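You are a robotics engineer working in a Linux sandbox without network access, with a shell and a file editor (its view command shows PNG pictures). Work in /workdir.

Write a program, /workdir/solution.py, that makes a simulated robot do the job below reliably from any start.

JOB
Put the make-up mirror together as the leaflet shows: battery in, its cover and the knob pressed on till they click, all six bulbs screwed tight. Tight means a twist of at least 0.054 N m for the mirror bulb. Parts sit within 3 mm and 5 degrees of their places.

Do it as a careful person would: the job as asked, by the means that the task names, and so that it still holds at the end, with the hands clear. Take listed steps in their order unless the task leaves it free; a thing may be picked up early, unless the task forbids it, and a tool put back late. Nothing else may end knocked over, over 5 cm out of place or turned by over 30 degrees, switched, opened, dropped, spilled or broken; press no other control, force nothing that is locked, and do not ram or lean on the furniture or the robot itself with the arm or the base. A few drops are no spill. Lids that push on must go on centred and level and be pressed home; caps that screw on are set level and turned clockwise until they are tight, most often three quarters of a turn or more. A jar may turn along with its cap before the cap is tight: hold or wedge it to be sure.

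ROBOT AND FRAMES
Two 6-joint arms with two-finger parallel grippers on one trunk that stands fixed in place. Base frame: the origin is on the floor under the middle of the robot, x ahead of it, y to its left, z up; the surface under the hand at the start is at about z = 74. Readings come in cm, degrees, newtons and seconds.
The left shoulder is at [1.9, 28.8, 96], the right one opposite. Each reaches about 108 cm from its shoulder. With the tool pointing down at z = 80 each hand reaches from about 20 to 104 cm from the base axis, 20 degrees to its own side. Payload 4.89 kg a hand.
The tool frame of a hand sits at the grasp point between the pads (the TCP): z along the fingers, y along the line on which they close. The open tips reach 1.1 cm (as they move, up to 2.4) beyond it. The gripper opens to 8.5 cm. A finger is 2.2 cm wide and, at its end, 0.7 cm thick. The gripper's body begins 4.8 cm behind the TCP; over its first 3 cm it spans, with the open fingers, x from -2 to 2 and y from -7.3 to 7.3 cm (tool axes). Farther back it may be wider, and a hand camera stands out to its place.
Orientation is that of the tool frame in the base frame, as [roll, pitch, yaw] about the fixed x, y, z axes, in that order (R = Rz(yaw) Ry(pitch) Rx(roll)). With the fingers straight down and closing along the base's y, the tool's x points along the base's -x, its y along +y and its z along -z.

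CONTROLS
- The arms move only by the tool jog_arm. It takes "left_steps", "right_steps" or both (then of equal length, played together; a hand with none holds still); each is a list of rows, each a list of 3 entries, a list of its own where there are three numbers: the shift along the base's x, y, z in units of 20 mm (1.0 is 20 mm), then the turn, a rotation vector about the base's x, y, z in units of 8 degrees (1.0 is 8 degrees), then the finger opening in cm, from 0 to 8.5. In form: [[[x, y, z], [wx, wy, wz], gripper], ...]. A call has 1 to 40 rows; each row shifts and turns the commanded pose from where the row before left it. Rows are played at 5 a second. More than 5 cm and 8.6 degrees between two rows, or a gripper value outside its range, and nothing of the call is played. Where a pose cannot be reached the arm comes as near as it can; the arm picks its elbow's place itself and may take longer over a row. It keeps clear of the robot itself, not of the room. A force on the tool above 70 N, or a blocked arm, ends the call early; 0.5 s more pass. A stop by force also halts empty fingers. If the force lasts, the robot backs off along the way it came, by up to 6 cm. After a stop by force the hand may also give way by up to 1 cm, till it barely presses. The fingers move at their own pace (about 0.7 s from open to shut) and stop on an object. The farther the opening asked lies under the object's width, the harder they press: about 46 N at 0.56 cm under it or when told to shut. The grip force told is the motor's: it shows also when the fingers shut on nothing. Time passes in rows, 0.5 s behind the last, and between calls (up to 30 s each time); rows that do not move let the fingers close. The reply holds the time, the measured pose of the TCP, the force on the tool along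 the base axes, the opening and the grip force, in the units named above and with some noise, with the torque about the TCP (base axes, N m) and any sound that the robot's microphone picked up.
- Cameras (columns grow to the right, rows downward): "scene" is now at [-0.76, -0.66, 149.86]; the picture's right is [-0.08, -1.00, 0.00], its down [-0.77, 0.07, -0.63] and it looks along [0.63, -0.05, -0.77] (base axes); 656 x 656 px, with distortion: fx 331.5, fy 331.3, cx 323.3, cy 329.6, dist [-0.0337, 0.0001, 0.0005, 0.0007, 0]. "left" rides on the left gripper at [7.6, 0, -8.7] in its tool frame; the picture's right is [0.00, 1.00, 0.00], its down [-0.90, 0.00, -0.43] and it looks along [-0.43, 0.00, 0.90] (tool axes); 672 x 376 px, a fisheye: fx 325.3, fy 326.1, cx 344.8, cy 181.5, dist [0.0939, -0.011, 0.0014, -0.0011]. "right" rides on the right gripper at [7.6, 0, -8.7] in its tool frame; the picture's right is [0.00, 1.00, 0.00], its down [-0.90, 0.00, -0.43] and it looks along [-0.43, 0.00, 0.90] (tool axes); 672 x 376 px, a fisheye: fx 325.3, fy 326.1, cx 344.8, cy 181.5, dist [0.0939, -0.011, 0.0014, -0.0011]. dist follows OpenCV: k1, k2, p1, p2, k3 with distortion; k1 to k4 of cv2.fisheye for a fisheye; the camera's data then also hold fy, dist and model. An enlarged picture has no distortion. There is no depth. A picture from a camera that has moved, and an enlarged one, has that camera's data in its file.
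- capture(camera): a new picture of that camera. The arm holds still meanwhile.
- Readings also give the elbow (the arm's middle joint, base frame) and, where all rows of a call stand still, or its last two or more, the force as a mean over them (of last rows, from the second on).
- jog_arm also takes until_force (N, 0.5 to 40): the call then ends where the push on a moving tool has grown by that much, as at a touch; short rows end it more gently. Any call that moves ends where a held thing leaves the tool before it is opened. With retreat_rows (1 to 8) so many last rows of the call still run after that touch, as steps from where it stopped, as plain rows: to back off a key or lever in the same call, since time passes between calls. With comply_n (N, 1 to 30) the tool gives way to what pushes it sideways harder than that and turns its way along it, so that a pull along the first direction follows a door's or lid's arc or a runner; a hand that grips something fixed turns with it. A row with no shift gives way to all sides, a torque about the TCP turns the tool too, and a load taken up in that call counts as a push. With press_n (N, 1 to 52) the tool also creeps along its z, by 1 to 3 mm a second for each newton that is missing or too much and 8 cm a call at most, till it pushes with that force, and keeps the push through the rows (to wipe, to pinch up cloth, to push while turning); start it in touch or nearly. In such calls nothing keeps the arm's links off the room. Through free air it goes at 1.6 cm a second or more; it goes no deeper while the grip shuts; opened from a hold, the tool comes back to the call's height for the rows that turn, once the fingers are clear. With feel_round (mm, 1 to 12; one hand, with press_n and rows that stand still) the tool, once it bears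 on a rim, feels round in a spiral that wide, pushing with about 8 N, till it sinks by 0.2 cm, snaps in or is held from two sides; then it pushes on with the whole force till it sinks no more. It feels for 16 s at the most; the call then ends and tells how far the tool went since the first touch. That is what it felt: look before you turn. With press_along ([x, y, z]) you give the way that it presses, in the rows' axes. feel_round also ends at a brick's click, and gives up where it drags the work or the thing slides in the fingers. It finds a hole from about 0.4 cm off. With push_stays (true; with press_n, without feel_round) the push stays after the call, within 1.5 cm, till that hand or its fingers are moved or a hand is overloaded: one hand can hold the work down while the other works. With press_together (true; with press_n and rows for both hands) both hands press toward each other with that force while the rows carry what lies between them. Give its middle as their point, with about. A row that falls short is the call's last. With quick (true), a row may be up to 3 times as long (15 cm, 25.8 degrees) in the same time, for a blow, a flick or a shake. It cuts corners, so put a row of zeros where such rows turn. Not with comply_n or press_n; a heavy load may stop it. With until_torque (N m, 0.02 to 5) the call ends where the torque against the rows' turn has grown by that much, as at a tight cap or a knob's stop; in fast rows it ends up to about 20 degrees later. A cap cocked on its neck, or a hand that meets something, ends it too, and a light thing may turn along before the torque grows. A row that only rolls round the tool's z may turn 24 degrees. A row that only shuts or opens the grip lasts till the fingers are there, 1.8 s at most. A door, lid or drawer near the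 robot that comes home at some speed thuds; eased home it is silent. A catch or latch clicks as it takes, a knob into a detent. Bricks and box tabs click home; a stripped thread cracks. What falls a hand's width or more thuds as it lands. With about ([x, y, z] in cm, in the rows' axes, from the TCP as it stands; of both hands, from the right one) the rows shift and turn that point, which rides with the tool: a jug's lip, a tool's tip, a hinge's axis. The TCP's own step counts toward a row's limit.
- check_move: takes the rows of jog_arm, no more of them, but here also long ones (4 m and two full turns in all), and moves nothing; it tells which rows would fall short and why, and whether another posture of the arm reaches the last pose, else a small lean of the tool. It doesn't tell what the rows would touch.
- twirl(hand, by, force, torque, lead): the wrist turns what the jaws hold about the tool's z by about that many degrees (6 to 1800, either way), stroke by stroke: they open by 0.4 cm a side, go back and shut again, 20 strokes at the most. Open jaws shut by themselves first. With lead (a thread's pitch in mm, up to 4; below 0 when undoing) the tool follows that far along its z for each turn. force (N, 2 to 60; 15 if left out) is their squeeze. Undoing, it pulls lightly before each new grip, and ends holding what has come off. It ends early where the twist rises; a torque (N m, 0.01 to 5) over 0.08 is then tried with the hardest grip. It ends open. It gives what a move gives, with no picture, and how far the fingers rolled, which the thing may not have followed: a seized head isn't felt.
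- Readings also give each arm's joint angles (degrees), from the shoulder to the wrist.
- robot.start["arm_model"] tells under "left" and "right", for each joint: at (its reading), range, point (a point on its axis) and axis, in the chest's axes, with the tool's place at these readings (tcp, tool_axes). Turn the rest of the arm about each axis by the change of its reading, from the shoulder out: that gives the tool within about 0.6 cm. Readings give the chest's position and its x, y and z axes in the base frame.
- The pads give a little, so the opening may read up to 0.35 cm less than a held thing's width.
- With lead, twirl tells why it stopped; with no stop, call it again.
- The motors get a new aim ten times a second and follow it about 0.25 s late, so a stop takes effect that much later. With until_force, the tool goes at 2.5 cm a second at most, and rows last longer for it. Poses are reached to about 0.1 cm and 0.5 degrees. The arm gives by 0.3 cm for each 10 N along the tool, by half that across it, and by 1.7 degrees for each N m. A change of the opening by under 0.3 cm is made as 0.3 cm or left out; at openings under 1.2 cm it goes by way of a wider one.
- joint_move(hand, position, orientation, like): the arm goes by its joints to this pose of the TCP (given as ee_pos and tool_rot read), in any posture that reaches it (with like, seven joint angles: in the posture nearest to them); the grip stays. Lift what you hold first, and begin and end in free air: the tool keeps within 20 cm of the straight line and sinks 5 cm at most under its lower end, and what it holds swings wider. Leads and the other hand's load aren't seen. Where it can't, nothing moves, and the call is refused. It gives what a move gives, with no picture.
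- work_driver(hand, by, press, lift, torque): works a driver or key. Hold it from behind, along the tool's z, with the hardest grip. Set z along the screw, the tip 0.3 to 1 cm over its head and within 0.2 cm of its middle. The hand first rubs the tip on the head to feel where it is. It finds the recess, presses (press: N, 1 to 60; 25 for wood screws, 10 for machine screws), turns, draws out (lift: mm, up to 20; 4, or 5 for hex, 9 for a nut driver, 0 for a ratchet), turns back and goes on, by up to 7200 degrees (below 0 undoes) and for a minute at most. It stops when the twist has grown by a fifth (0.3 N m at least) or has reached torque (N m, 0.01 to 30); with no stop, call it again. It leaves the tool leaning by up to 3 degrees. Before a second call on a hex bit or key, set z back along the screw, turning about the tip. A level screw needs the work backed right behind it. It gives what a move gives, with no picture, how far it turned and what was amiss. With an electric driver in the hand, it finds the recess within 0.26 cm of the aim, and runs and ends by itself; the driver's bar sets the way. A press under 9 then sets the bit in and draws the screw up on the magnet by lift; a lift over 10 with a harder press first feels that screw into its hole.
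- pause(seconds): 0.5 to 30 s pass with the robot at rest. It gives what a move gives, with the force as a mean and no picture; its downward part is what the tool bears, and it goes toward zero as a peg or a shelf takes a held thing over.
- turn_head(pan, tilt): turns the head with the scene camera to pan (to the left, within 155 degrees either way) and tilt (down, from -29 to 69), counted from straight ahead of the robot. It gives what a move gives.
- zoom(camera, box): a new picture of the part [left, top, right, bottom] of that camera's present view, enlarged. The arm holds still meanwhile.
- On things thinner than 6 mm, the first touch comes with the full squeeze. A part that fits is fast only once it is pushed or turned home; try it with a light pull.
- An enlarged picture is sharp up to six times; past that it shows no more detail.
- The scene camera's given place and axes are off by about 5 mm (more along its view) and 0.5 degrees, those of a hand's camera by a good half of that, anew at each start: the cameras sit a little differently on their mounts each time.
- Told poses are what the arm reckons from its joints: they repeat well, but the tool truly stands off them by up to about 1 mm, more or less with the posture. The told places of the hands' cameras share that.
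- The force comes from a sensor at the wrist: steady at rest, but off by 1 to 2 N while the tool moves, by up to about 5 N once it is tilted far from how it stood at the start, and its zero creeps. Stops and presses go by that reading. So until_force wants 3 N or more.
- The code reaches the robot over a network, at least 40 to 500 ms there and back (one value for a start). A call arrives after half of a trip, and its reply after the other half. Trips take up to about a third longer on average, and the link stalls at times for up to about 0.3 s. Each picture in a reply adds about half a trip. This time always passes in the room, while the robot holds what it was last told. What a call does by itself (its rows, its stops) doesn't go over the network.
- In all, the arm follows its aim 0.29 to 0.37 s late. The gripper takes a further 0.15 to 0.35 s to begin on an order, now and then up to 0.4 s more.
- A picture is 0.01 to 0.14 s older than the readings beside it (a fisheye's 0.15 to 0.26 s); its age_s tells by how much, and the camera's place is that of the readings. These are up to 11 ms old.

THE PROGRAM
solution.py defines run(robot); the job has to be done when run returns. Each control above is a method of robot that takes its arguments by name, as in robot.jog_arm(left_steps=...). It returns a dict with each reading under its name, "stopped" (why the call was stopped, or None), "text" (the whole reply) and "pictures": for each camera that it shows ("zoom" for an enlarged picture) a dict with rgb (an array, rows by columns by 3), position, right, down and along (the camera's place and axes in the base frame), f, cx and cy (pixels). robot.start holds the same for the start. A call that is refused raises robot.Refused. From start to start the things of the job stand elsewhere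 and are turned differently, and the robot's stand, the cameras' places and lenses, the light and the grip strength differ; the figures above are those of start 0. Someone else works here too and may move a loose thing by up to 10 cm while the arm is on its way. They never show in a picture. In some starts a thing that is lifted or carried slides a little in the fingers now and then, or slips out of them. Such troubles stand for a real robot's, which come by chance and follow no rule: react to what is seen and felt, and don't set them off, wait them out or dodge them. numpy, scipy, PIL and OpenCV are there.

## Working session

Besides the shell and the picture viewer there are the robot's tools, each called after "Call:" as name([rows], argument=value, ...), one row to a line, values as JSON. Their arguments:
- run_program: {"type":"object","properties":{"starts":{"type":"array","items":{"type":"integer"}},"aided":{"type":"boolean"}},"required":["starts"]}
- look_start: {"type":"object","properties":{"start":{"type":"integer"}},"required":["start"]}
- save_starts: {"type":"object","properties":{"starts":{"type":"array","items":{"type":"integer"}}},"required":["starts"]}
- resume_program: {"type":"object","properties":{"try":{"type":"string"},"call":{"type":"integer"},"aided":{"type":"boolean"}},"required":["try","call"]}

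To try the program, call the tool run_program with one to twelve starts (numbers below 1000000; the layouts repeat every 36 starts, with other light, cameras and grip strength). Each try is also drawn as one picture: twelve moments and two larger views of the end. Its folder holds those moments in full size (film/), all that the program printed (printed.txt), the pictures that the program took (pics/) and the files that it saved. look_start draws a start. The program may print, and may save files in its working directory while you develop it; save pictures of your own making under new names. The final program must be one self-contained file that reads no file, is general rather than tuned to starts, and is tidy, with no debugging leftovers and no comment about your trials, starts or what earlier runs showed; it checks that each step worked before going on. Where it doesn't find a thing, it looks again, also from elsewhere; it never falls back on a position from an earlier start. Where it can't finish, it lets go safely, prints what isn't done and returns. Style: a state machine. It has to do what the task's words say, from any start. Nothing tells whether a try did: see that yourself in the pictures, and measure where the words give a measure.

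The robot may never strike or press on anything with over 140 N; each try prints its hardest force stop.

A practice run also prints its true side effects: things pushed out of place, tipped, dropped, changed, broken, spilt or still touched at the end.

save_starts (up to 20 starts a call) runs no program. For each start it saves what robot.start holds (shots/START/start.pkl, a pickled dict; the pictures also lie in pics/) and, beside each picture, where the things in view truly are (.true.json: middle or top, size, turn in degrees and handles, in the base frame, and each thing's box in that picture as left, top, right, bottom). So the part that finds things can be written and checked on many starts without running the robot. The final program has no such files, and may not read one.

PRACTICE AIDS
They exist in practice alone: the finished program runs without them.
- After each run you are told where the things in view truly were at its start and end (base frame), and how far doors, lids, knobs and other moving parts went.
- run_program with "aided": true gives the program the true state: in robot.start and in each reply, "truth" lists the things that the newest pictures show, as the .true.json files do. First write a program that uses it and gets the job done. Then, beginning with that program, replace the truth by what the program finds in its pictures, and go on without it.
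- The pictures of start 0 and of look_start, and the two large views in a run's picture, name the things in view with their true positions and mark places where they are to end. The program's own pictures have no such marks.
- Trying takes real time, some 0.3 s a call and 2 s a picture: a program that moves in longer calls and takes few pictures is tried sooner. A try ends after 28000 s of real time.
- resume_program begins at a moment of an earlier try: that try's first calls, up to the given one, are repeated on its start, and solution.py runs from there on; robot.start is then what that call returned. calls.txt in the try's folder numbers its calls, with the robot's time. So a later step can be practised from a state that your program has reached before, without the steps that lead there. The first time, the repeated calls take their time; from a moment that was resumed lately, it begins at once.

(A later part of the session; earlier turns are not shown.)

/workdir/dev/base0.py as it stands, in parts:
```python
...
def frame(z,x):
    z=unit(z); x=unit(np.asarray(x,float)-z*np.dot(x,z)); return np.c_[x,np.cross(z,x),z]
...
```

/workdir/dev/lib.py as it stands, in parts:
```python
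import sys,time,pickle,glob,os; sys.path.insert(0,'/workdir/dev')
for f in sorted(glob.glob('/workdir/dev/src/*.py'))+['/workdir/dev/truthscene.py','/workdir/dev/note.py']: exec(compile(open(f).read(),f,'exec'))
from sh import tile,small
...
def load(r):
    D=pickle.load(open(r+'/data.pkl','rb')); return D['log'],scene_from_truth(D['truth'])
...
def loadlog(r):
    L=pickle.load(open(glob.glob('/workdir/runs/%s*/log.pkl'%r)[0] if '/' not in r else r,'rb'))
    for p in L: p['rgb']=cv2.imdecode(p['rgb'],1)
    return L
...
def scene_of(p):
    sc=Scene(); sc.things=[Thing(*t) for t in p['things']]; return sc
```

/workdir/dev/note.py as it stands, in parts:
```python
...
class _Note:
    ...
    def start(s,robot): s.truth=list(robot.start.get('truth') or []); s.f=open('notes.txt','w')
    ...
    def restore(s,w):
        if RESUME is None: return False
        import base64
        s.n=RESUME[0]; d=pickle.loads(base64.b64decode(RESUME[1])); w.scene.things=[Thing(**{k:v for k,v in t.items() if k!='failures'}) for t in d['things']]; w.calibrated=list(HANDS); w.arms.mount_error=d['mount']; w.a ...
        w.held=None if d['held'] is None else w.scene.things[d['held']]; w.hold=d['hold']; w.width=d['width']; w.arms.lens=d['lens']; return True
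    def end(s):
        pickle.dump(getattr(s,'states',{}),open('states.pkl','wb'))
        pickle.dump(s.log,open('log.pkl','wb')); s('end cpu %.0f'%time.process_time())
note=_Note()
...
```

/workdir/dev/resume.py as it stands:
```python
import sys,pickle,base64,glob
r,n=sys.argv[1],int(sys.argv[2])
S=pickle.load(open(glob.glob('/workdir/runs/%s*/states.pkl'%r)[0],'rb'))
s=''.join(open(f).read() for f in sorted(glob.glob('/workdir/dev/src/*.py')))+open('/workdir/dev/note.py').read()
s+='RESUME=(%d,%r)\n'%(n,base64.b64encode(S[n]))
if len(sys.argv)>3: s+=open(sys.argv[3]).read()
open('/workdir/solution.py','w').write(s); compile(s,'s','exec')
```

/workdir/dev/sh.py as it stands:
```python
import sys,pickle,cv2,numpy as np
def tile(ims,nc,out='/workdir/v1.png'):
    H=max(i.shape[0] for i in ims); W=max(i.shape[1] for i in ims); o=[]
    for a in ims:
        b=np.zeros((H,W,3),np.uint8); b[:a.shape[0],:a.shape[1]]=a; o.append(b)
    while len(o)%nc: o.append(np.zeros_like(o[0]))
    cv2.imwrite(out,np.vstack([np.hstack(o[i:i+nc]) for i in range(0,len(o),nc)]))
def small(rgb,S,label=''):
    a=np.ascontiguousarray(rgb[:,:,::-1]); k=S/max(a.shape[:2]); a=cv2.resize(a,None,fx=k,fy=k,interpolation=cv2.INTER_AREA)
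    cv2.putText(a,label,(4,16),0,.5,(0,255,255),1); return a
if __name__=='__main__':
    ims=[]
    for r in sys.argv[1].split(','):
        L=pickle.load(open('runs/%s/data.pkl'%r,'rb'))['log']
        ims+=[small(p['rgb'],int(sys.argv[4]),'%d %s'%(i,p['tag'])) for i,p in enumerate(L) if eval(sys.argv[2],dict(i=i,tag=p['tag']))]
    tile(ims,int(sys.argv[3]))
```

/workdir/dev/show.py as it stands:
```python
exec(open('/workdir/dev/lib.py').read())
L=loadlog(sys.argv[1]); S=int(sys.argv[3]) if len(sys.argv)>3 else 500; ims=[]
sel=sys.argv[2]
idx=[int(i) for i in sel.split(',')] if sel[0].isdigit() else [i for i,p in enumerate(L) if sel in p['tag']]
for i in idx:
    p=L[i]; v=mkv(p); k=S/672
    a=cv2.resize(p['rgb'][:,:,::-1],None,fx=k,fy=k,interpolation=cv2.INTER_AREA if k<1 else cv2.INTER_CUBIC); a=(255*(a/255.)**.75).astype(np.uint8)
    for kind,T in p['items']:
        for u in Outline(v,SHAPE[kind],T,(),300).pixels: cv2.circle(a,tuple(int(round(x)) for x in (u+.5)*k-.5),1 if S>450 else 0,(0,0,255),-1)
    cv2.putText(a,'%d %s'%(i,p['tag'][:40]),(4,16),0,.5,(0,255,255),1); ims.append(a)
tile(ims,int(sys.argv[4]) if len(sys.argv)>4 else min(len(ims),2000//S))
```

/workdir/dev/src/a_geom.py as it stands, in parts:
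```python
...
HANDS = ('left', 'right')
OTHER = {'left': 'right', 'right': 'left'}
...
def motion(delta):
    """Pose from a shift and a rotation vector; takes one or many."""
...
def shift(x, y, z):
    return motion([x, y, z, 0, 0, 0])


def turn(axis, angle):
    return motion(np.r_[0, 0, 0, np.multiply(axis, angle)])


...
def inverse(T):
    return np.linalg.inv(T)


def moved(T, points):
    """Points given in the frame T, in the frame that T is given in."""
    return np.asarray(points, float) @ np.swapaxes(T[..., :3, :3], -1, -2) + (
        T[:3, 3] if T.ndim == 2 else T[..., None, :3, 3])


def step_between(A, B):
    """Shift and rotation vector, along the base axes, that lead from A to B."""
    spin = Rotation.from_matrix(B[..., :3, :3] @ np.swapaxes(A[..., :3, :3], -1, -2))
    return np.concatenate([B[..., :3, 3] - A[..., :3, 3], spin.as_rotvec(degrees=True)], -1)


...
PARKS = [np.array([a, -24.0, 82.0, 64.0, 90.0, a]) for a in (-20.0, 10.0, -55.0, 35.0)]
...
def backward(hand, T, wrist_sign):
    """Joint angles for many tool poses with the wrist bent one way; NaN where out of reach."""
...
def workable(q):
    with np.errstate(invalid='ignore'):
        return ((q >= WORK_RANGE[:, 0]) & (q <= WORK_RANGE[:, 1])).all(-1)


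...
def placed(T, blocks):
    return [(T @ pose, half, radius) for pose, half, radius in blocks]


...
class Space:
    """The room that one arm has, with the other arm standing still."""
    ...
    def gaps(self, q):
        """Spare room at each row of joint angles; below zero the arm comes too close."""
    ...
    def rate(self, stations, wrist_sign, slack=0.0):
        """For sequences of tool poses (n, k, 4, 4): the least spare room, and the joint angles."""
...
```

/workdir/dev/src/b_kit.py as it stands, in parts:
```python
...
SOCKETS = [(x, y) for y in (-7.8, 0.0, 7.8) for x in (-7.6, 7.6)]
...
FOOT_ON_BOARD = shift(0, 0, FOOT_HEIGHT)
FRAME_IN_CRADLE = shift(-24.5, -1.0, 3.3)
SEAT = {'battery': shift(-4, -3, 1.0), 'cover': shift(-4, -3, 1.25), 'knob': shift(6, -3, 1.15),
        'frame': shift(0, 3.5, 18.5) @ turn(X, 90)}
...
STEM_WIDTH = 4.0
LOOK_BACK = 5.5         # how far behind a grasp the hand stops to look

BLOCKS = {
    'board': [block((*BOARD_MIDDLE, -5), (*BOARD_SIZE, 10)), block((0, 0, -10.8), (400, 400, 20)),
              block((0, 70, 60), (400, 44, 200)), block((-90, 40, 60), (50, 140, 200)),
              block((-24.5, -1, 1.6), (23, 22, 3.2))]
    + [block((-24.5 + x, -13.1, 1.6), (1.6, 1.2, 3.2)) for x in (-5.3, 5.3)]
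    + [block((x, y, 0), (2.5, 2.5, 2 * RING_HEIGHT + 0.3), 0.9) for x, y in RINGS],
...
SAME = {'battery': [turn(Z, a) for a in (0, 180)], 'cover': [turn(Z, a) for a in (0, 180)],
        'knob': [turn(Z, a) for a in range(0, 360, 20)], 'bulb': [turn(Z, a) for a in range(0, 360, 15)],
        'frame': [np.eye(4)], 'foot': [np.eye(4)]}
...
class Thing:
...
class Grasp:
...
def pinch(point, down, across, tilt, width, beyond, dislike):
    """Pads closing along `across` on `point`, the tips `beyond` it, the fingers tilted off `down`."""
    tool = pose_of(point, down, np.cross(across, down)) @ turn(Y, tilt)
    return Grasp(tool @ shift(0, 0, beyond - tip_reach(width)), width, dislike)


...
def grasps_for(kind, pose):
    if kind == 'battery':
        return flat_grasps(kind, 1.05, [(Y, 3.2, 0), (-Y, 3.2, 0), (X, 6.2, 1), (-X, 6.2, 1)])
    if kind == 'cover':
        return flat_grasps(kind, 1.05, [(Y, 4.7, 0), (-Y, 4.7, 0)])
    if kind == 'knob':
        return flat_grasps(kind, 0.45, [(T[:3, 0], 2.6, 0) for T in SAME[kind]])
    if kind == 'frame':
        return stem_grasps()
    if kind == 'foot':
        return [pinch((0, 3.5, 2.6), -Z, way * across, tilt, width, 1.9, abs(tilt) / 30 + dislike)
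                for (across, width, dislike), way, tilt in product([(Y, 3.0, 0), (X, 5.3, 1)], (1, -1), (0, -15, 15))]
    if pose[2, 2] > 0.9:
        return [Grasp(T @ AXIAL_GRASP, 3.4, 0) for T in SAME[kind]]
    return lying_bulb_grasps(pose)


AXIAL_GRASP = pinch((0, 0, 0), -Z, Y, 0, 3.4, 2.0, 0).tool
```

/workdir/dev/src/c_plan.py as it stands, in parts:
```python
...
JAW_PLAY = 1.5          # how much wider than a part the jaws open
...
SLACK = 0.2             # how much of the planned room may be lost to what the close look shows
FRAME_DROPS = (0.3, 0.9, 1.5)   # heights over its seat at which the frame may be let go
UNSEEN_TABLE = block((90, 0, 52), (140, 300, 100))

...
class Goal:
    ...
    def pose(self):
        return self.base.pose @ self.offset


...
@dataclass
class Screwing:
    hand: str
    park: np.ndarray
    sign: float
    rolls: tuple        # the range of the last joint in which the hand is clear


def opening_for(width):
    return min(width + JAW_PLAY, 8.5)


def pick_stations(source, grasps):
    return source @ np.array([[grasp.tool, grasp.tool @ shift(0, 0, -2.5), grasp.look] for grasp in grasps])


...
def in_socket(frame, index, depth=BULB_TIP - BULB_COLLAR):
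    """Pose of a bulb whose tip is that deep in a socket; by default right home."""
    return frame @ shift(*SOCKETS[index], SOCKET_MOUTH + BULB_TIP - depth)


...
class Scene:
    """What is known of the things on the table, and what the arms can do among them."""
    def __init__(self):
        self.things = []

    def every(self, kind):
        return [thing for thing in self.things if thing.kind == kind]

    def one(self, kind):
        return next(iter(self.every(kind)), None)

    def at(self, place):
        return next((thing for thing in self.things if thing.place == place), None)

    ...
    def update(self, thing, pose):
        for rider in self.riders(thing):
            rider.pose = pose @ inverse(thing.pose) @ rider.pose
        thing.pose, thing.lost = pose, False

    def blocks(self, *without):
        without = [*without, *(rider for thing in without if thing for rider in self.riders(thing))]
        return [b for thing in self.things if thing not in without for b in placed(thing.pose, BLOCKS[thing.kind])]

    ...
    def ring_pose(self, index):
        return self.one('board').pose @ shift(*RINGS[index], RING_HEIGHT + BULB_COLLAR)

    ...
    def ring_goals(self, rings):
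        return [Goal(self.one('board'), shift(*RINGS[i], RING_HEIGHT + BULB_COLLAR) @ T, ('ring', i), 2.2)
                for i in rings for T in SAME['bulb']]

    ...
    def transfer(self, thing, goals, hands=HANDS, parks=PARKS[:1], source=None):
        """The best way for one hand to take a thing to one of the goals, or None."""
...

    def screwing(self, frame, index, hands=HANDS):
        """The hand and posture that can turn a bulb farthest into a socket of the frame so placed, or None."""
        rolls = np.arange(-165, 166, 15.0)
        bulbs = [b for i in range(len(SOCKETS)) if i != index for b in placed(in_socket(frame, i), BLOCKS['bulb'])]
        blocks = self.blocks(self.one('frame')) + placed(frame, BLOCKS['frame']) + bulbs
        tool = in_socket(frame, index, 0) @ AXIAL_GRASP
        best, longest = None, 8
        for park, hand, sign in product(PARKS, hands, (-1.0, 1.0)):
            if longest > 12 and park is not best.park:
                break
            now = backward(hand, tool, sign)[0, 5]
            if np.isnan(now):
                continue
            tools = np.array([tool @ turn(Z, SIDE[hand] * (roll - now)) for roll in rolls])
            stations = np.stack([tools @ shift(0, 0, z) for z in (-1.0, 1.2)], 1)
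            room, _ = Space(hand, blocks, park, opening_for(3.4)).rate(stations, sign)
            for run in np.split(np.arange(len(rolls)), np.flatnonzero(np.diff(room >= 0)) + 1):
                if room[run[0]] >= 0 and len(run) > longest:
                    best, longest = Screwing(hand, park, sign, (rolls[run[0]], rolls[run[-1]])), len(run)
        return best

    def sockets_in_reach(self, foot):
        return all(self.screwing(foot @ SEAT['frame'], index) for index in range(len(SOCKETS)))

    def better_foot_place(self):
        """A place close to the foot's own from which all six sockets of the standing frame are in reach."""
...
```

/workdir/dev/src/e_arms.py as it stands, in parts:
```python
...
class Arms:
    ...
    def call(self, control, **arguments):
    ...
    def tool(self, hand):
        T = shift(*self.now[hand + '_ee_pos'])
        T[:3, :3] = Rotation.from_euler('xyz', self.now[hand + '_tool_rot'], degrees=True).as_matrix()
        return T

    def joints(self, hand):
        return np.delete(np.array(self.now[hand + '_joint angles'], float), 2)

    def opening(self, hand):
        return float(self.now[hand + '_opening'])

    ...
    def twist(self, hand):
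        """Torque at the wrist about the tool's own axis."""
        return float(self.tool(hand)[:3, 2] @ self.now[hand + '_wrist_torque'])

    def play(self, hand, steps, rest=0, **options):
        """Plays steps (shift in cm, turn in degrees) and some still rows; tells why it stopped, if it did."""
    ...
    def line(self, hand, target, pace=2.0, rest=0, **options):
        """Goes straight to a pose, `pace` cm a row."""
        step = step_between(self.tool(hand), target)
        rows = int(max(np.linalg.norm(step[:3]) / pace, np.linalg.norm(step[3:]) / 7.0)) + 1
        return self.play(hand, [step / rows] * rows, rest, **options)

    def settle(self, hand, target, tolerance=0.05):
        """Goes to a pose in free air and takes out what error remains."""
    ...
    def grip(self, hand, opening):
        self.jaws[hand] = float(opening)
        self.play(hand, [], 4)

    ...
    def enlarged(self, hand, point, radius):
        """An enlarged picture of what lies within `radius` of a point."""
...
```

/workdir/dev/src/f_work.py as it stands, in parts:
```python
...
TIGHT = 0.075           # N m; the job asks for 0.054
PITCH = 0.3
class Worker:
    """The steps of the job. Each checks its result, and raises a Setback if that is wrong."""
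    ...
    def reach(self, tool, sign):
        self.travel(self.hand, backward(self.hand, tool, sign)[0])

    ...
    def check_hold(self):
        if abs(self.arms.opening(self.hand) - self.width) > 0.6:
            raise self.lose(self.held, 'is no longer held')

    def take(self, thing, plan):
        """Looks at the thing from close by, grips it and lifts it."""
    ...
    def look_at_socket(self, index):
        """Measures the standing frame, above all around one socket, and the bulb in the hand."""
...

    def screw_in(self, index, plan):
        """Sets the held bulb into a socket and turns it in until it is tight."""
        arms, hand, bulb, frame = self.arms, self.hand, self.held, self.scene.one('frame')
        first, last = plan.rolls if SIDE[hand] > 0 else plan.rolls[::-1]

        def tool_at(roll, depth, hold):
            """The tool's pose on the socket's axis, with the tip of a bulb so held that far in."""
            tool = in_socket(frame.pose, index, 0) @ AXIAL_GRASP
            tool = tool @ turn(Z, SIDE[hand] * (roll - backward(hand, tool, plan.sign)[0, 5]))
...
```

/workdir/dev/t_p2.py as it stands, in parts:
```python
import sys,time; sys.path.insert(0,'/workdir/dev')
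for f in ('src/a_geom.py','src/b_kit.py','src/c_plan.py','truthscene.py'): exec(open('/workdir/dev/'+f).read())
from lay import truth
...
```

View /workdir/v1.png

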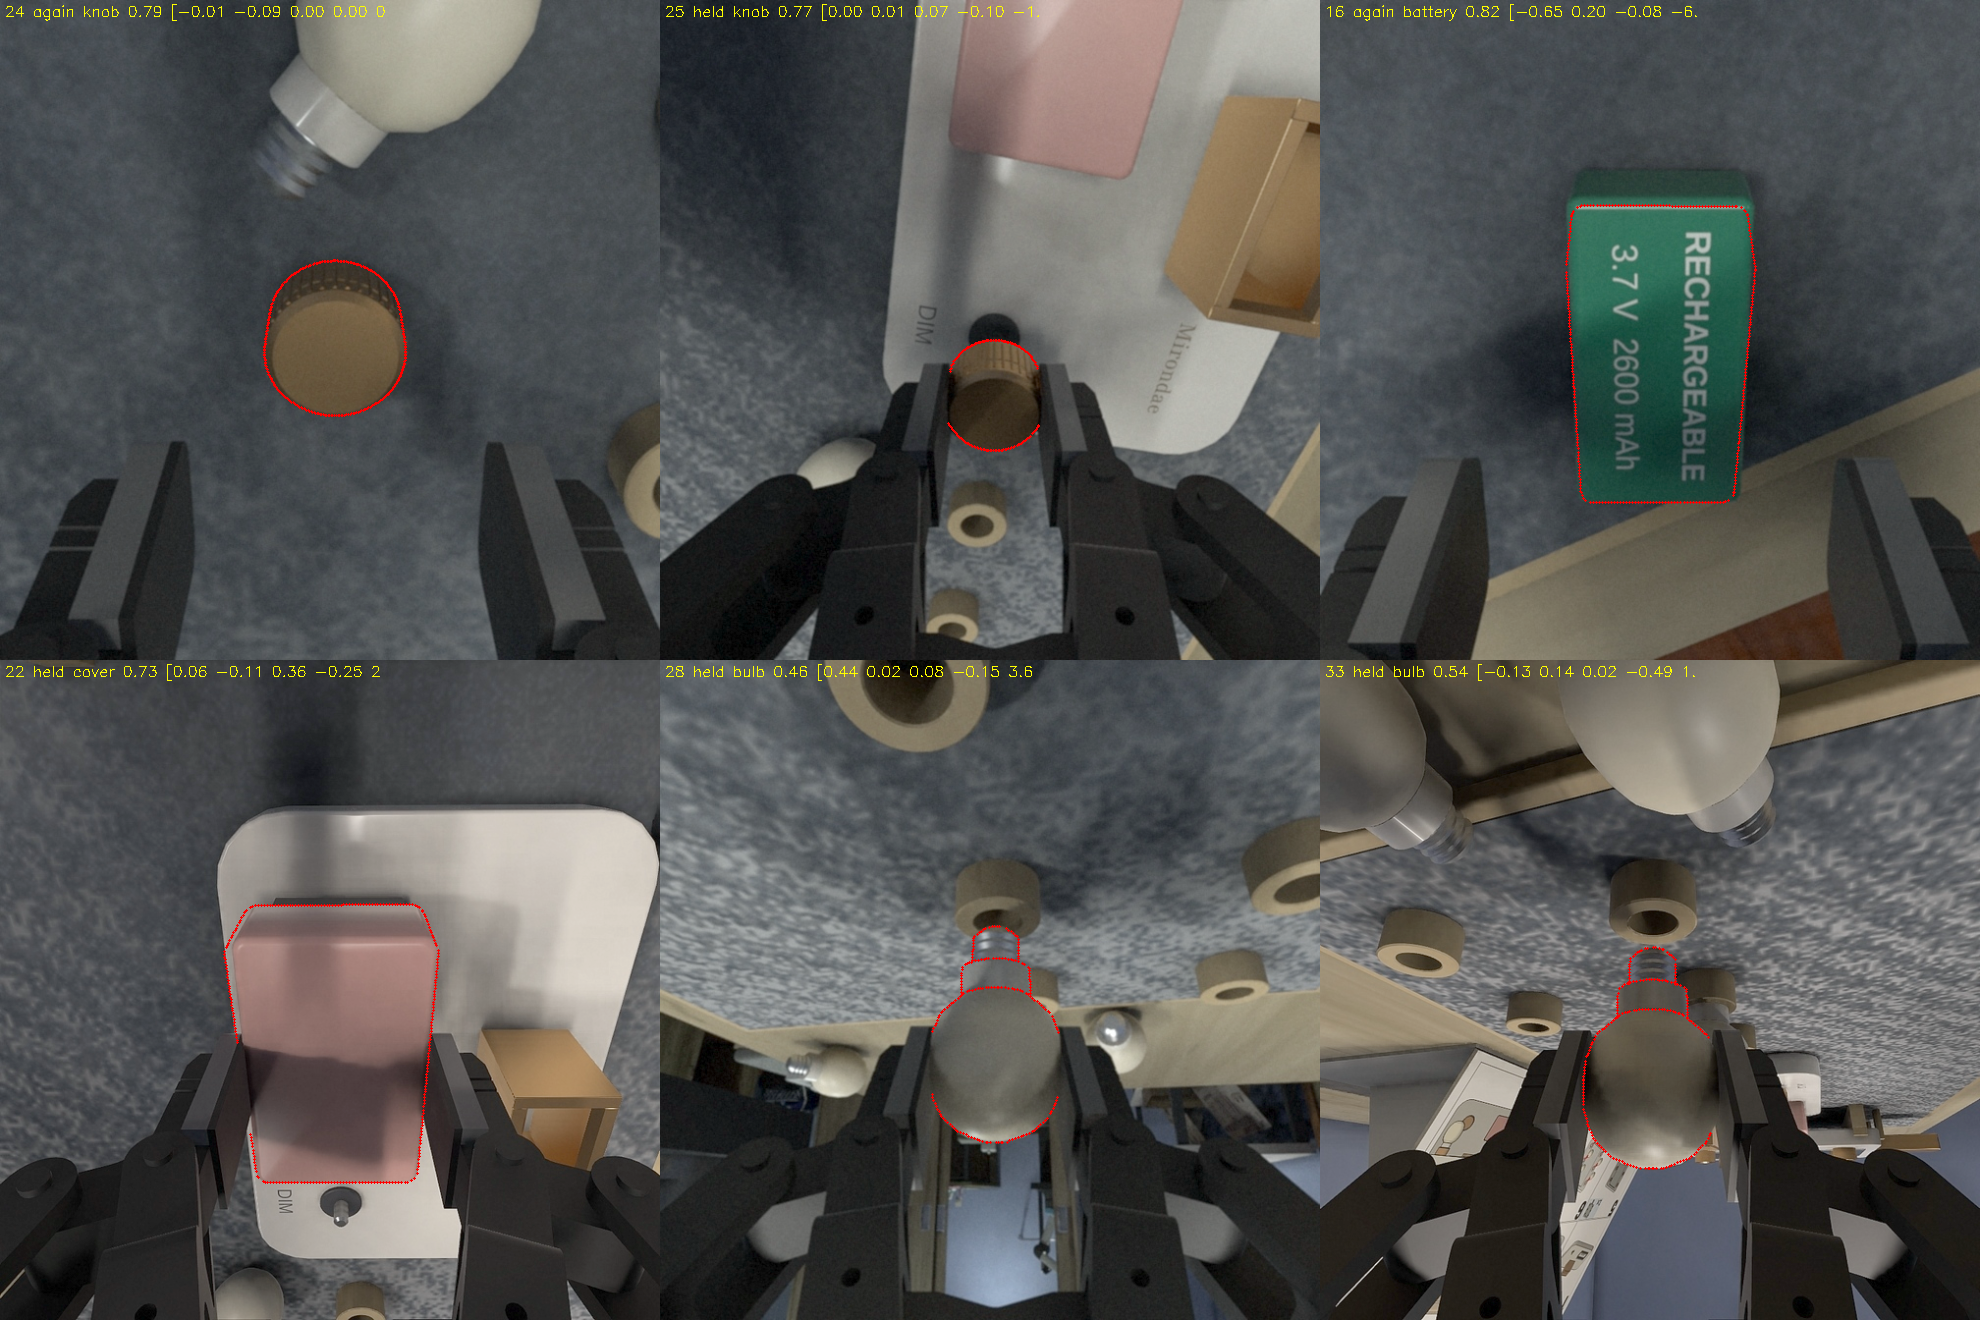

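```bash
cd /workdir; sed -i 's/^for i in idx:/os.system("rm -f \/workdir\/v1.png")\nfor i in [i for i in idx if i<len(L)]:/' dev/show.py; python dev/show.py 014 3,4 900 2; cat > dev/t_e.py <<'E'
exec(open('/workdir/dev/lib.py').read())
L=loadlog('014'); sc=scene_of(L[-1])
print([(t.kind,t.place) for t in sc.things])
for i in range(6):
    src=sc.ring_pose(i); G=grasps_for('bulb',src); b=sc.at(('ring',i))
    for hand in HANDS:
        S=Space(hand,sc.blocks(b),PARKS[0],4.9); st=pick_stations(src,G)
        out=[]
        for sg in (1,-1):
            q=backward(hand,st[:,0],sg); ok=workable(q); g=S.gaps(q[ok]) if ok.any() else np.zeros(1)-99
            out.append((ok.sum(),round(g.max(),2),q[ok][g.argmax()].round() if ok.any() else None))
        print(i,hand,out)
E
python dev/t_e.py | sed 's/np.float64//g;s/np.int64//g'
```

```text
[('board', None), ('foot', None), ('frame', 'seat'), ('leaflet', None), ('battery', 'seat'), ('bulb', ('ring', 4)), ('bulb', None), ('bulb', ('ring', 5)), ('bulb', None), ('knob', 'seat'), ('cover', 'seat'), ('bulb', None), ('bulb', None)]
0 left [((22), (-6.27), array([ 24.,  39.,  92., 131.,  90., -66.])), ((0), (-99.0), None)]
0 right [((23), (0.14), array([ 28.,  42.,  86., 128.,  90.,  58.])), ((0), (-99.0), None)]
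1 left [((23), (-5.78), array([ 30.,  44.,  83., 127.,  90., -60.])), ((0), (-99.0), None)]
1 right [((22), (1.61), array([ 22.,  38.,  95., 132.,  90.,  22.])), ((0), (-99.0), None)]
2 left [((22), (-3.26), array([ 35.,  50.,  71., 121.,  90., -55.])), ((0), (-99.0), None)]
2 right [((23), (1.61), array([ 16.,  34., 102., 136.,  90.,  16.])), ((0), (-99.0), None)]
3 left [((23), (1.18), array([ 28.,  32., 105., 137.,  90., -47.])), ((0), (-99.0), None)]
3 right [((23), (0.75), array([ 32.,  36.,  99., 134.,  90., 107.])), ((0), (-99.0), None)]
4 left [((22), (-1.43), array([ 34.,  37.,  95., 133.,  90., -56.])), ((0), (-99.0), None)]
4 right [((22), (1.61), array([ 26.,  31., 108., 138.,  90., 115.])), ((0), (-99.0), None)]
5 left [((22), (-1.25), array([ 39.,  43.,  84., 127.,  90., -51.])), ((0), (-99.0), None)]
5 right [((22), (1.61), array([ 18.,  27., 115., 142.,  90., 108.])), ((22), (1.61), array([ 18.,  47.,  77., -56., -90., -72.]))]
```

View /workdir/v1.png

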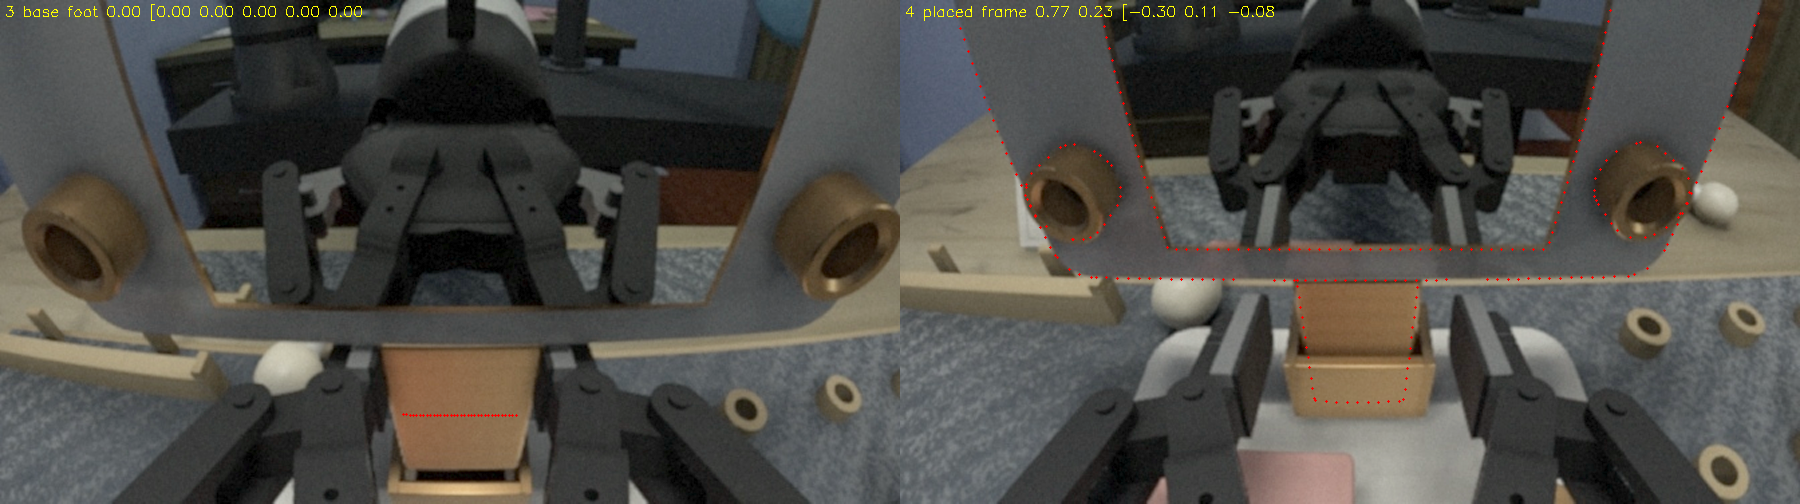

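```bash
cd /workdir; cat > dev/t_f.py <<'E'
exec(open('/workdir/dev/lib.py').read())
B=[(-135,u,v) for u,v in ((-58,54.5),(-63,49.5),(-58,59.5),(-63,54.5),(-68,49.5),(-73,44.5),(-73,54.5),(-68,59.5))]+[(-90,-y,x) for x,y in ((49.5,13),(44.5,18),(54.5,18),(44.5,13),(54.5,13),(54.5,53),(49.5,58),(49.5,53),(54.5,58),(54.5,23))]
for a,u,v in B:
    board=turn(Z,a)@shift(u,v,74.8); sc=Scene(); foot=board@FOOT_ON_BOARD
    sc.things=[Thing('board',board),Thing('foot',foot),Thing('frame',board@FRAME_IN_CRADLE),Thing('leaflet',board@shift(-2,26,-.8))]+[Thing(k,foot@SEAT[k],'seat') for k in ('cover','knob')]
    t0=time.time(); msg=''
    if not sc.sockets_in_reach(foot):
        g=sc.better_foot_place(); msg='shift %s'%(None if g is None else step_between(FOOT_ON_BOARD,g.offset))
        if g: sc.update(sc.one('foot'),g.pose); foot=g.pose
    fr=sc.one('frame'); fr.pose=foot@SEAT['frame']; fr.place='seat'
    s=[]
    for i in range(6):
        o=[sc.screwing(fr.pose,i,[h]) for h in HANDS]
        s.append(''.join('...' if p is None else '%s%d%s'%(p.hand[0],(p.rolls[1]-p.rolls[0])//36,'abcd'[[k is p.park for k in PARKS].index(True)]) for p in o))
    sc.things+=[Thing('bulb',in_socket(fr.pose,i),('socket',i)) for i in range(6)]
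    b=Thing('bulb',np.eye(4)); r={h:''.join(str(i) if sc.transfer(b,sc.ring_goals([i]),[h],source=sc.ring_pose(i)) else '.' for i in range(6)) for h in HANDS}
    print(board[:2,3],a,' '.join(s),r,msg,'%.0fs'%(time.time()-t0))
E
python dev/t_f.py
```

```text
[79.55  2.47] -135 l9a... l9a... l9a... l9a... l9a... l9a... {'left': '..2345', 'right': '.12.45'}  1s
[79.55  9.55] -135 l9a... l9a... l9a... l9a... l9a... l9a... {'left': '..2345', 'right': '.12.45'}  1s
[83.09 -1.06] -135 l9a... l9a... l9a... l9a... l9a... l9a... {'left': '...345', 'right': '.12.45'}  1s
[83.09  6.01] -135 l9a... l9a... l9a... l9a... l9a... l9a... {'left': '..2345', 'right': '.12.45'}  1s
[83.09 13.08] -135 l9a... l9a... l9a... l9a... l9a... l9a... {'left': '.12345', 'right': '.12.45'}  1s
[83.09 20.15] -135 l9a... l9a... l9a... l9a... l9a... l9a... {'left': '.12345', 'right': '.12.45'}  1s
[90.16 13.08] -135 l9a... l9a... l9a... l9a... l9a... l9a... {'left': '.12345', 'right': '.12.45'}  1s
[90.16  6.01] -135 l9a... l9a... l9a... l9a... l9a... l9a... {'left': '...345', 'right': '.12.45'}  1s
[49.5 13. ] -90 l9a... l4ar4a l9a... l4ar4a l9a... l4ar4a {'left': '......', 'right': '012345'}  1s
[44.5 18. ] -90 l9a... l4a... l9a... l4a... l9a... l4a... {'left': '......', 'right': '012345'}  1s
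[54.5 18. ] -90 l9ar3a l9ar4a l9ar3a l9ar4a l9ar3a l9ar4a {'left': '......', 'right': '012345'}  1s
[44.5 13. ] -90 l9a... l4ar4a l9a... l4ar4a l9a... l4ar4a {'left': '......', 'right': '012345'}  1s
[54.5 13. ] -90 l9ar4a l5ar4a l9ar4a l5ar4a l9ar4a l5ar4a {'left': '......', 'right': '012345'}  1s
[54.5 53. ] -90 l9a... l9a... l9a... l9a... l9a... l9a... {'left': '...345', 'right': '.12.45'}  1s
[49.5 58. ] -90 l9a... l9a... l9a... l9a... l9a... l9a... {'left': '.12345', 'right': '..2.45'} shift [0.  4.2 0.  0.  0.  0. ] 1s
[49.5 53. ] -90 l9a... l9a... l9a... l9a... l9a... l9a... {'left': '..2345', 'right': '.12345'} shift [0.  4.2 0.  0.  0.  0. ] 1s
[54.5 58. ] -90 l9a... l9a... l9a... l9a... l9a... l9a... {'left': '..2345', 'right': '..2.45'}  1s
[54.5 23. ] -90 l9a... l9ar4a l9a... l9ar4a l9a... l9ar4a {'left': '......', 'right': '012345'}  1s
```

```bash
cd /workdir; python - <<'E'
def sub(f,a,b,n=1):
    p='/workdir/dev/src/'+f; s=open(p).read(); assert s.count(a)>=1,(f,a); open(p,'w').write(s.replace(a,b) if n==0 else s.replace(a,b,n))
s=open('/workdir/dev/src/c_plan.py').read()
a=s.index('    def screwing('); b=s.index('    def sockets_in_reach')
s=s[:a]+'''    def stroke(self, frame, index, hand, park, tool, slack=0.0):
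        """The longest clockwise turn that a hand can give a bulb at a socket of the frame so placed.

        `tool` is the tool's pose in the bulb's frame.
        """
        bulbs = [b for i in range(len(SOCKETS)) if i != index for b in placed(in_socket(frame, i), BLOCKS['bulb'])]
        blocks = self.blocks(self.one('frame'), *self.carried) + placed(frame, BLOCKS['frame']) + bulbs
        space = Space(hand, blocks, park, opening_for(3.4))
        angles = np.arange(0, 720, STROKE_STEP)
        rolled = motion([(0, 0, 0, 0, 0, -angle) for angle in angles]) @ tool
        stations = np.stack([in_socket(frame, index, depth) @ rolled for depth in (-1.5, 1.2)], 1)
        best = Stroke(hand, park, 1.0, 0.0, 0.0)
        for sign in (1.0, -1.0):
            room, q = space.rate(stations, sign, slack)
            joined = (room[1:] >= 0) & (room[:-1] >= 0) & (np.abs(np.diff(q[:, 0], axis=0)).max(1) < 2 * STROKE_STEP)
            run = max(np.split(angles, np.flatnonzero(~joined) + 1), key=len)
            if run[-1] - run[0] > best.length:
                best = Stroke(hand, park, sign, run[0], run[-1] - run[0])
        return best

    def screwing(self, frame, index, hands=HANDS):
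        """The hand and posture with the most room to twirl a bulb in that socket, or None."""
        for park in PARKS:
            best = max((self.stroke(frame, index, hand, park, AXIAL_GRASP) for hand in hands), key=lambda s: s.length)
            if best.length >= TWIRL_ROOM:
                return best
        return None

'''+s[b:]
open('/workdir/dev/src/c_plan.py','w').write(s)
sub('c_plan.py','''class Screwing:
    hand: str
    park: np.ndarray
    sign: float
    rolls: tuple        # the range of the last joint in which the hand is clear
''','''class Stroke:
    hand: str
    park: np.ndarray
    sign: float
    start: float        # the bulb's clockwise angle in its socket when the turn begins
    length: float
''')
sub('c_plan.py','UNSEEN_TABLE =','''STROKE_STEP = 15.0
TWIRL_ROOM = 120.0      # the least turn that the wrist needs to twirl
UNSEEN_TABLE =''')
sub('c_plan.py','''        self.things = []
''','''        self.things = []
        self.carried = []
''')
sub('b_kit.py','''        return [Grasp(T @ AXIAL_GRASP, 3.4, 0) for T in SAME[kind]]''','''        return [pinch((0, 0, 0), -Z, T[:3, 1], -lean, 3.4, 2.0, lean / 5) for lean in LEANS for T in SAME[kind]]''')
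sub('b_kit.py','''LOOK_BACK = 5.5''','''LEANS = (0, 7, 14, 21)  # how far off its axis a standing bulb may be taken
LOOK_BACK = 5.5''')
E
cat > dev/t_f.py <<'E'
exec(open('/workdir/dev/lib.py').read())
B=[(-135,u,v) for u,v in ((-58,59.5),(-73,54.5))]+[(-90,-y,x) for x,y in ((49.5,13),(44.5,18),(54.5,18),(44.5,13),(54.5,13),(54.5,53),(49.5,58),(49.5,53),(54.5,23),(44.5,23),(44.5,58))]
for a,u,v in B:
    board=turn(Z,a)@shift(u,v,74.8); sc=Scene(); foot=board@FOOT_ON_BOARD
    sc.things=[Thing('board',board),Thing('foot',foot),Thing('frame',board@FRAME_IN_CRADLE),Thing('leaflet',board@shift(-2,26,-.8))]+[Thing(k,foot@SEAT[k],'seat') for k in ('cover','knob')]
    t0=time.time(); msg=''
    if not sc.sockets_in_reach(foot):
        g=sc.better_foot_place(); msg='shift %s'%(None if g is None else step_between(FOOT_ON_BOARD,g.offset))
        if g: sc.update(sc.one('foot'),g.pose); foot=g.pose
    fr=sc.one('frame'); fr.pose=foot@SEAT['frame']; fr.place='seat'
    print(board[:2,3],a,msg)
    for h in HANDS:
        print('   ',h,[[int(sc.stroke(fr.pose,i,h,PARKS[0],pinch((0,0,0),-Z,Y,-l,3.4,2,0).tool).length) for l in (0,7,14,21)] for i in range(6)])
    for full in (0,1):
        if full: sc.things+=[Thing('bulb',in_socket(fr.pose,i),('socket',i)) for i in range(6)]
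        b=Thing('bulb',np.eye(4)); r={}
        for h in HANDS:
            t=[sc.transfer(b,sc.ring_goals([i]),[h],source=sc.ring_pose(i)) for i in range(6)]
            r[h]=' '.join('.' if x is None else '%d'%round(x.grasp.dislike*5) for x in t)
        print('    rings',full,r,'%.0fs'%(time.time()-t0))
E
python dev/t_f.py
```

```text
[83.09 -1.06] -135 
    left [[330, 285, 270, 240], [330, 315, 300, 255], [330, 315, 315, 315], [330, 315, 315, 315], [330, 315, 315, 315], [330, 315, 315, 315]]
    right [[0, 0, 0, 60], [0, 0, 75, 75], [0, 0, 0, 75], [0, 0, 75, 135], [0, 0, 0, 75], [0, 0, 75, 135]]
    rings 0 {'left': '7 7 7 0 0 0', 'right': '7 0 0 0 0 0'} 2s
    rings 1 {'left': '14 7 7 0 0 0', 'right': '7 0 0 7 0 0'} 3s
[90.16 13.08] -135 
    left [[330, 285, 270, 150], [330, 315, 300, 255], [330, 315, 315, 210], [330, 315, 330, 315], [330, 315, 315, 225], [330, 315, 330, 315]]
    right [[0, 0, 0, 0], [0, 0, 0, 60], [0, 0, 0, 0], [0, 0, 0, 75], [0, 0, 0, 0], [0, 0, 0, 90]]
    rings 0 {'left': '0 0 0 0 0 0', 'right': '7 0 0 0 0 0'} 1s
    rings 1 {'left': '7 0 0 0 0 0', 'right': '7 0 0 7 0 0'} 2s
[49.5 13. ] -90 
    left [[330, 270, 255, 240], [165, 150, 270, 120], [330, 315, 315, 315], [165, 150, 330, 180], [330, 315, 315, 315], [165, 150, 330, 180]]
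    right [[0, 75, 60, 60], [150, 90, 75, 105], [0, 0, 90, 135], [150, 90, 120, 165], [0, 45, 90, 135], [150, 90, 120, 165]]
    rings 0 {'left': '. . 21 7 14 7', 'right': '0 0 0 0 0 0'} 1s
    rings 1 {'left': '. . 21 14 21 7', 'right': '0 0 0 7 0 0'} 2s
[44.5 18. ] -90 shift [0.  4.2 0.  0.  0.  0. ]
    left [[330, 285, 195, 150], [180, 315, 240, 225], [330, 330, 195, 195], [180, 315, 315, 285], [330, 330, 240, 225], [180, 315, 315, 285]]
    right [[0, 0, 0, 60], [150, 90, 60, 75], [0, 0, 0, 75], [150, 90, 120, 150], [0, 0, 0, 90], [150, 90, 120, 150]]
    rings 0 {'left': '14 21 7 0 0 0', 'right': '7 0 0 0 0 0'} 2s
    rings 1 {'left': '. 21 7 0 7 7', 'right': '7 0 0 0 0 0'} 3s
[54.5 18. ] -90 
    left [[330, 285, 270, 240], [330, 315, 300, 255], [330, 330, 315, 315], [330, 315, 315, 315], [330, 330, 315, 315], [330, 315, 315, 315]]
    right [[105, 105, 90, 75], [150, 120, 90, 105], [105, 105, 120, 150], [150, 120, 120, 165], [105, 105, 120, 150], [150, 120, 120, 165]]
    rings 0 {'left': '. . 14 0 7 7', 'right': '0 0 0 0 0 0'} 2s
    rings 1 {'left': '. . 14 7 14 7', 'right': '0 0 0 7 0 0'} 2s
[44.5 13. ] -90 
    left [[330, 180, 165, 135], [150, 75, 45, 60], [330, 315, 210, 195], [150, 135, 135, 150], [330, 315, 315, 225], [150, 135, 135, 150]]
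    right [[0, 0, 0, 30], [135, 45, 30, 45], [0, 0, 15, 105], [135, 90, 120, 150], [0, 0, 75, 120], [135, 90, 120, 150]]
    rings 0 {'left': '. . 21 7 14 7', 'right': '0 0 0 0 0 0'} 1s
    rings 1 {'left': '. . 21 14 21 7', 'right': '0 0 0 7 0 0'} 2s
[54.5 13. ] -90 
    left [[330, 285, 270, 240], [180, 315, 300, 225], [330, 330, 315, 315], [180, 315, 315, 285], [330, 330, 315, 315], [180, 315, 315, 285]]
    right [[150, 90, 90, 75], [165, 135, 105, 120], [150, 90, 120, 150], [165, 135, 135, 165], [150, 90, 120, 150], [165, 135, 135, 165]]
    rings 0 {'left': '. . 14 7 7 7', 'right': '0 0 0 0 0 0'} 2s
    rings 1 {'left': '. . 14 14 21 7', 'right': '0 0 0 7 0 0'} 2s
[54.5 53. ] -90 
    left [[330, 300, 210, 180], [330, 315, 285, 210], [330, 315, 255, 300], [330, 315, 285, 210], [330, 315, 255, 300], [330, 315, 315, 255]]
    right [[0, 0, 0, 0], [0, 0, 0, 45], [0, 0, 0, 0], [0, 0, 0, 45], [0, 0, 0, 0], [0, 0, 0, 60]]
    rings 0 {'left': '0 7 0 0 0 0', 'right': '14 0 0 7 0 0'} 1s
    rings 1 {'left': '14 14 7 0 0 0', 'right': '14 0 0 7 0 0'} 2s
[49.5 58. ] -90 shift [0.  4.2 0.  0.  0.  0. ]
    left [[330, 240, 195, 180], [330, 315, 180, 180], [330, 240, 255, 300], [330, 315, 210, 180], [330, 240, 255, 285], [330, 315, 255, 225]]
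    right [[0, 0, 0, 0], [0, 0, 0, 0], [0, 0, 0, 0], [0, 0, 0, 0], [0, 0, 0, 0], [0, 0, 0, 0]]
    rings 0 {'left': '7 0 0 0 0 0', 'right': '21 7 0 7 0 0'} 1s
    rings 1 {'left': '7 0 0 0 0 0', 'right': '21 7 0 7 0 0'} 2s
[49.5 53. ] -90 shift [0.  4.2 0.  0.  0.  0. ]
    left [[330, 300, 210, 180], [330, 225, 210, 195], [330, 315, 255, 300], [330, 315, 255, 210], [330, 315, 255, 300], [330, 315, 315, 225]]
    right [[0, 0, 0, 0], [0, 0, 0, 30], [0, 0, 0, 0], [0, 0, 0, 60], [0, 0, 0, 0], [0, 0, 0, 60]]
    rings 0 {'left': '7 0 0 0 0 0', 'right': '7 0 0 0 0 0'} 1s
    rings 1 {'left': '7 7 0 0 0 0', 'right': '7 0 0 0 0 0'} 2s
[54.5 23. ] -90 
    left [[330, 285, 270, 240], [330, 315, 300, 255], [330, 330, 330, 315], [330, 315, 315, 315], [330, 330, 330, 315], [330, 315, 315, 315]]
    right [[90, 105, 75, 90], [150, 90, 90, 90], [90, 105, 120, 120], [150, 90, 120, 150], [90, 105, 120, 150], [150, 90, 120, 150]]
    rings 0 {'left': '21 21 14 0 7 7', 'right': '0 0 0 0 0 0'} 1s
    rings 1 {'left': '. . 14 7 14 7', 'right': '0 0 0 7 0 0'} 2s
[44.5 23. ] -90 shift [ 0.   4.2  0.   0.   0.  10. ]
    left [[330, 210, 150, 135], [165, 135, 120, 105], [330, 195, 180, 180], [165, 135, 150, 165], [330, 315, 210, 210], [165, 135, 150, 165]]
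    right [[0, 0, 0, 60], [165, 150, 150, 120], [0, 0, 0, 90], [165, 150, 150, 180], [0, 0, 30, 90], [165, 150, 150, 180]]
    rings 0 {'left': '14 14 7 0 0 0', 'right': '7 0 0 0 0 0'} 2s
    rings 1 {'left': '21 14 7 7 7 7', 'right': '7 0 0 0 0 0'} 3s
[44.5 58. ] -90 shift [  0.    4.2   0.    0.    0.  -24. ]
    left [[285, 150, 165, 165], [330, 225, 150, 105], [330, 225, 285, 285], [225, 225, 210, 225], [330, 225, 285, 300], [330, 255, 255, 240]]
    right [[0, 0, 0, 0], [0, 0, 0, 0], [0, 0, 0, 0], [0, 0, 0, 0], [0, 0, 0, 0], [0, 0, 0, 0]]
    rings 0 {'left': '7 0 0 0 0 0', 'right': '14 0 0 7 0 0'} 1s
    rings 1 {'left': '7 7 0 0 0 0', 'right': '14 0 0 7 0 0'} 2s
```

```bash
cd /workdir; python - <<'E'
def sub(f,a,b,n=1):
    p='/workdir/dev/src/'+f; s=open(p).read(); assert s.count(a)>=1,(f,a); open(p,'w').write(s.replace(a,b) if n==0 else s.replace(a,b,n))
sub('c_plan.py','''        self.carried = []
''','')
sub('c_plan.py','''        blocks = self.blocks(self.one('frame'), *self.carried) + placed(frame, BLOCKS['frame']) + bulbs''','''        blocks = self.blocks(self.one('frame'), held) + placed(frame, BLOCKS['frame']) + bulbs''')
sub('c_plan.py','def stroke(self, frame, index, hand, park, tool, slack=0.0):','def stroke(self, frame, index, hand, park, tool, held=None, slack=0.0):')
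s=open('/workdir/dev/src/f_work.py').read()
a=s.index('    def screw_in(')
s=s[:a]+'''    def start_thread(self, index, first=None):
        """Sets the held bulb into a socket, turns it as far as the wrist goes and lets go of it."""
        arms, hand, bulb, frame = self.arms, self.hand, self.held, self.scene.one('frame')
        stroke = self.scene.stroke(frame.pose, index, hand, arms.joints(OTHER[hand]), inverse(self.hold), bulb, SLACK)
        note('stroke', stroke.sign, stroke.start, stroke.length)  # DEV

        def tool_at(depth, angle=0.0):
            return in_socket(frame.pose, index, depth) @ turn(Z, -stroke.start - angle) @ inverse(self.hold)

        def st(tag):  # DEV
            ax = -frame.pose[:3, 2]  # DEV
            note(tag, np.array(arms.now[hand + '_mean force']) @ frame.pose[:3, :3], arms.twist(hand), arms.opening(hand), arms.sounds, 'tip', moved(inverse(in_socket(frame.pose, index, 0)) @ arms.tool(hand) @ self.hold, (0, 0, 0)), items=[('bulb', arms.tool(hand) @ self.hold), ('frame', frame.pose)])  # DEV

        self.reach(tool_at(-1.5), stroke.sign)
        self.check_hold()
        for _ in range(3):
            before = arms.tool(hand)
            self.look_at_socket(index)
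            arms.settle(hand, tool_at(-0.7), 0.04)
            if np.linalg.norm(np.cross(arms.tool(hand)[:3, 3] - before[:3, 3], frame.pose[:3, 2])) < 0.25:
                break
        axis = -frame.pose[:3, 2]
        arms.play(hand, [], 4); st('hover')
        arms.play(hand, [(*axis * 0.15, 0, 0, 0)] * 4, 4); st('in')
        for _ in range(4):  # DEV
            arms.play(hand, [(*axis * 0.15, 0, 0, 0)], 4); st('in')
        poses = np.array([tool_at(0.5 + PITCH * a / 360, a) for a in np.arange(0, (first or stroke.length) + 1, 7.5)])
        steps = step_between(poses[:-1], poses[1:])
        for part in np.array_split(steps, max(len(steps) // 6, 1)):
            arms.play(hand, part, 4); st('turned')
        note('', view=arms.enlarged(hand, moved(arms.tool(hand), (0, 0, 2)), 4.5))  # DEV
        bulb.pose, bulb.place, self.held = arms.tool(hand) @ self.hold, ('socket', index), None
        arms.grip(hand, opening_for(3.4)); st('open')
        note('', view=arms.enlarged(hand, moved(arms.tool(hand), (0, 0, 2)), 4.5))  # DEV
        arms.line(hand, arms.tool(hand) @ shift(0, 0, -4), 0.7, 1)

    def tighten(self, index, plan):
        arms, hand, frame, bulb = self.arms, plan.hand, self.scene.one('frame'), self.scene.at(('socket', index))

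        def tool_at(depth):
            return in_socket(frame.pose, index, depth) @ turn(Z, -plan.start - (plan.length - 90) / 2) @ AXIAL_GRASP

        self.reach(tool_at(-3.5), plan.sign)
        self.look_at_socket(index)
        arms.settle(hand, tool_at(-2.0), 0.05)
        arms.line(hand, tool_at(0.5), 0.4, 1)
        arms.settle(hand, tool_at(0.5), 0.04)
        for by in (45, 90, 135, 360, 360, 360, 360):
            q = arms.joints(hand)
            reply = arms.call('twirl', hand=hand, by=by, force=10, torque=TIGHT, lead=PITCH * 10)
            note('twirl', by, reply['stopped'], arms.joints(hand) - q, arms.sounds, moved(inverse(in_socket(frame.pose, index, 0) @ shift(*AXIAL_GRASP[:3, 3])), arms.tool(hand)[:3, 3]), items=[('bulb', in_socket(frame.pose, index, 0)), ('frame', frame.pose)])  # DEV
            if reply['stopped']:
                break
        note(reply['text'].replace('\\n', '|'), view=arms.enlarged(hand, moved(arms.tool(hand), (0, 0, 2)), 4.5))  # DEV
        arms.jaws[hand] = 3.4 + JAW_PLAY
        arms.line(hand, arms.tool(hand) @ shift(0, 0, -4), 0.7, 1)
        bulb.pose, bulb.fast = in_socket(frame.pose, index), True
'''
open('/workdir/dev/src/f_work.py','w').write(s)
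E
cat > dev/x1.py <<'E'
def run(robot):
    note.start(robot); w=Worker(robot); note.worker=w; note.restore(w); sc=w.scene; A=w.arms
    try:
        fr=sc.one('frame')
        for index,first in ((0,None), (5,90)):
            plan = sc.screwing(fr.pose, index)
            note('screwing', plan)
            bulb = [b for b in sc.every('bulb') if b.place and b.place[0] == 'ring'][0]
            t = sc.transfer(bulb, sc.ring_goals([bulb.place[1]]), [plan.hand], parks=[plan.park]); note('lean',t.grasp.dislike*5)
            w.take(bulb, t)
            w.start_thread(index, first)
            w.tighten(index,plan)
    except Setback as e: note('SETBACK',e)
    finally: note.end()
E
python -c "
import pickle; print(list(pickle.load(open('runs/014_start9/states.pkl','rb'))))"; tail -3 runs/014_start9/calls.txt | cut -c1-150; python dev/resume.py 014 181 dev/x1.py
```

```text
[163, 164, 165, 166, 167, 168, 169, 170, 171, 172, 173, 174, 175, 176, 177, 178, 179, 180, 181]
180 377.1 s jog_arm
181 379.4 s jog_arm
182 379.6 s capture
```

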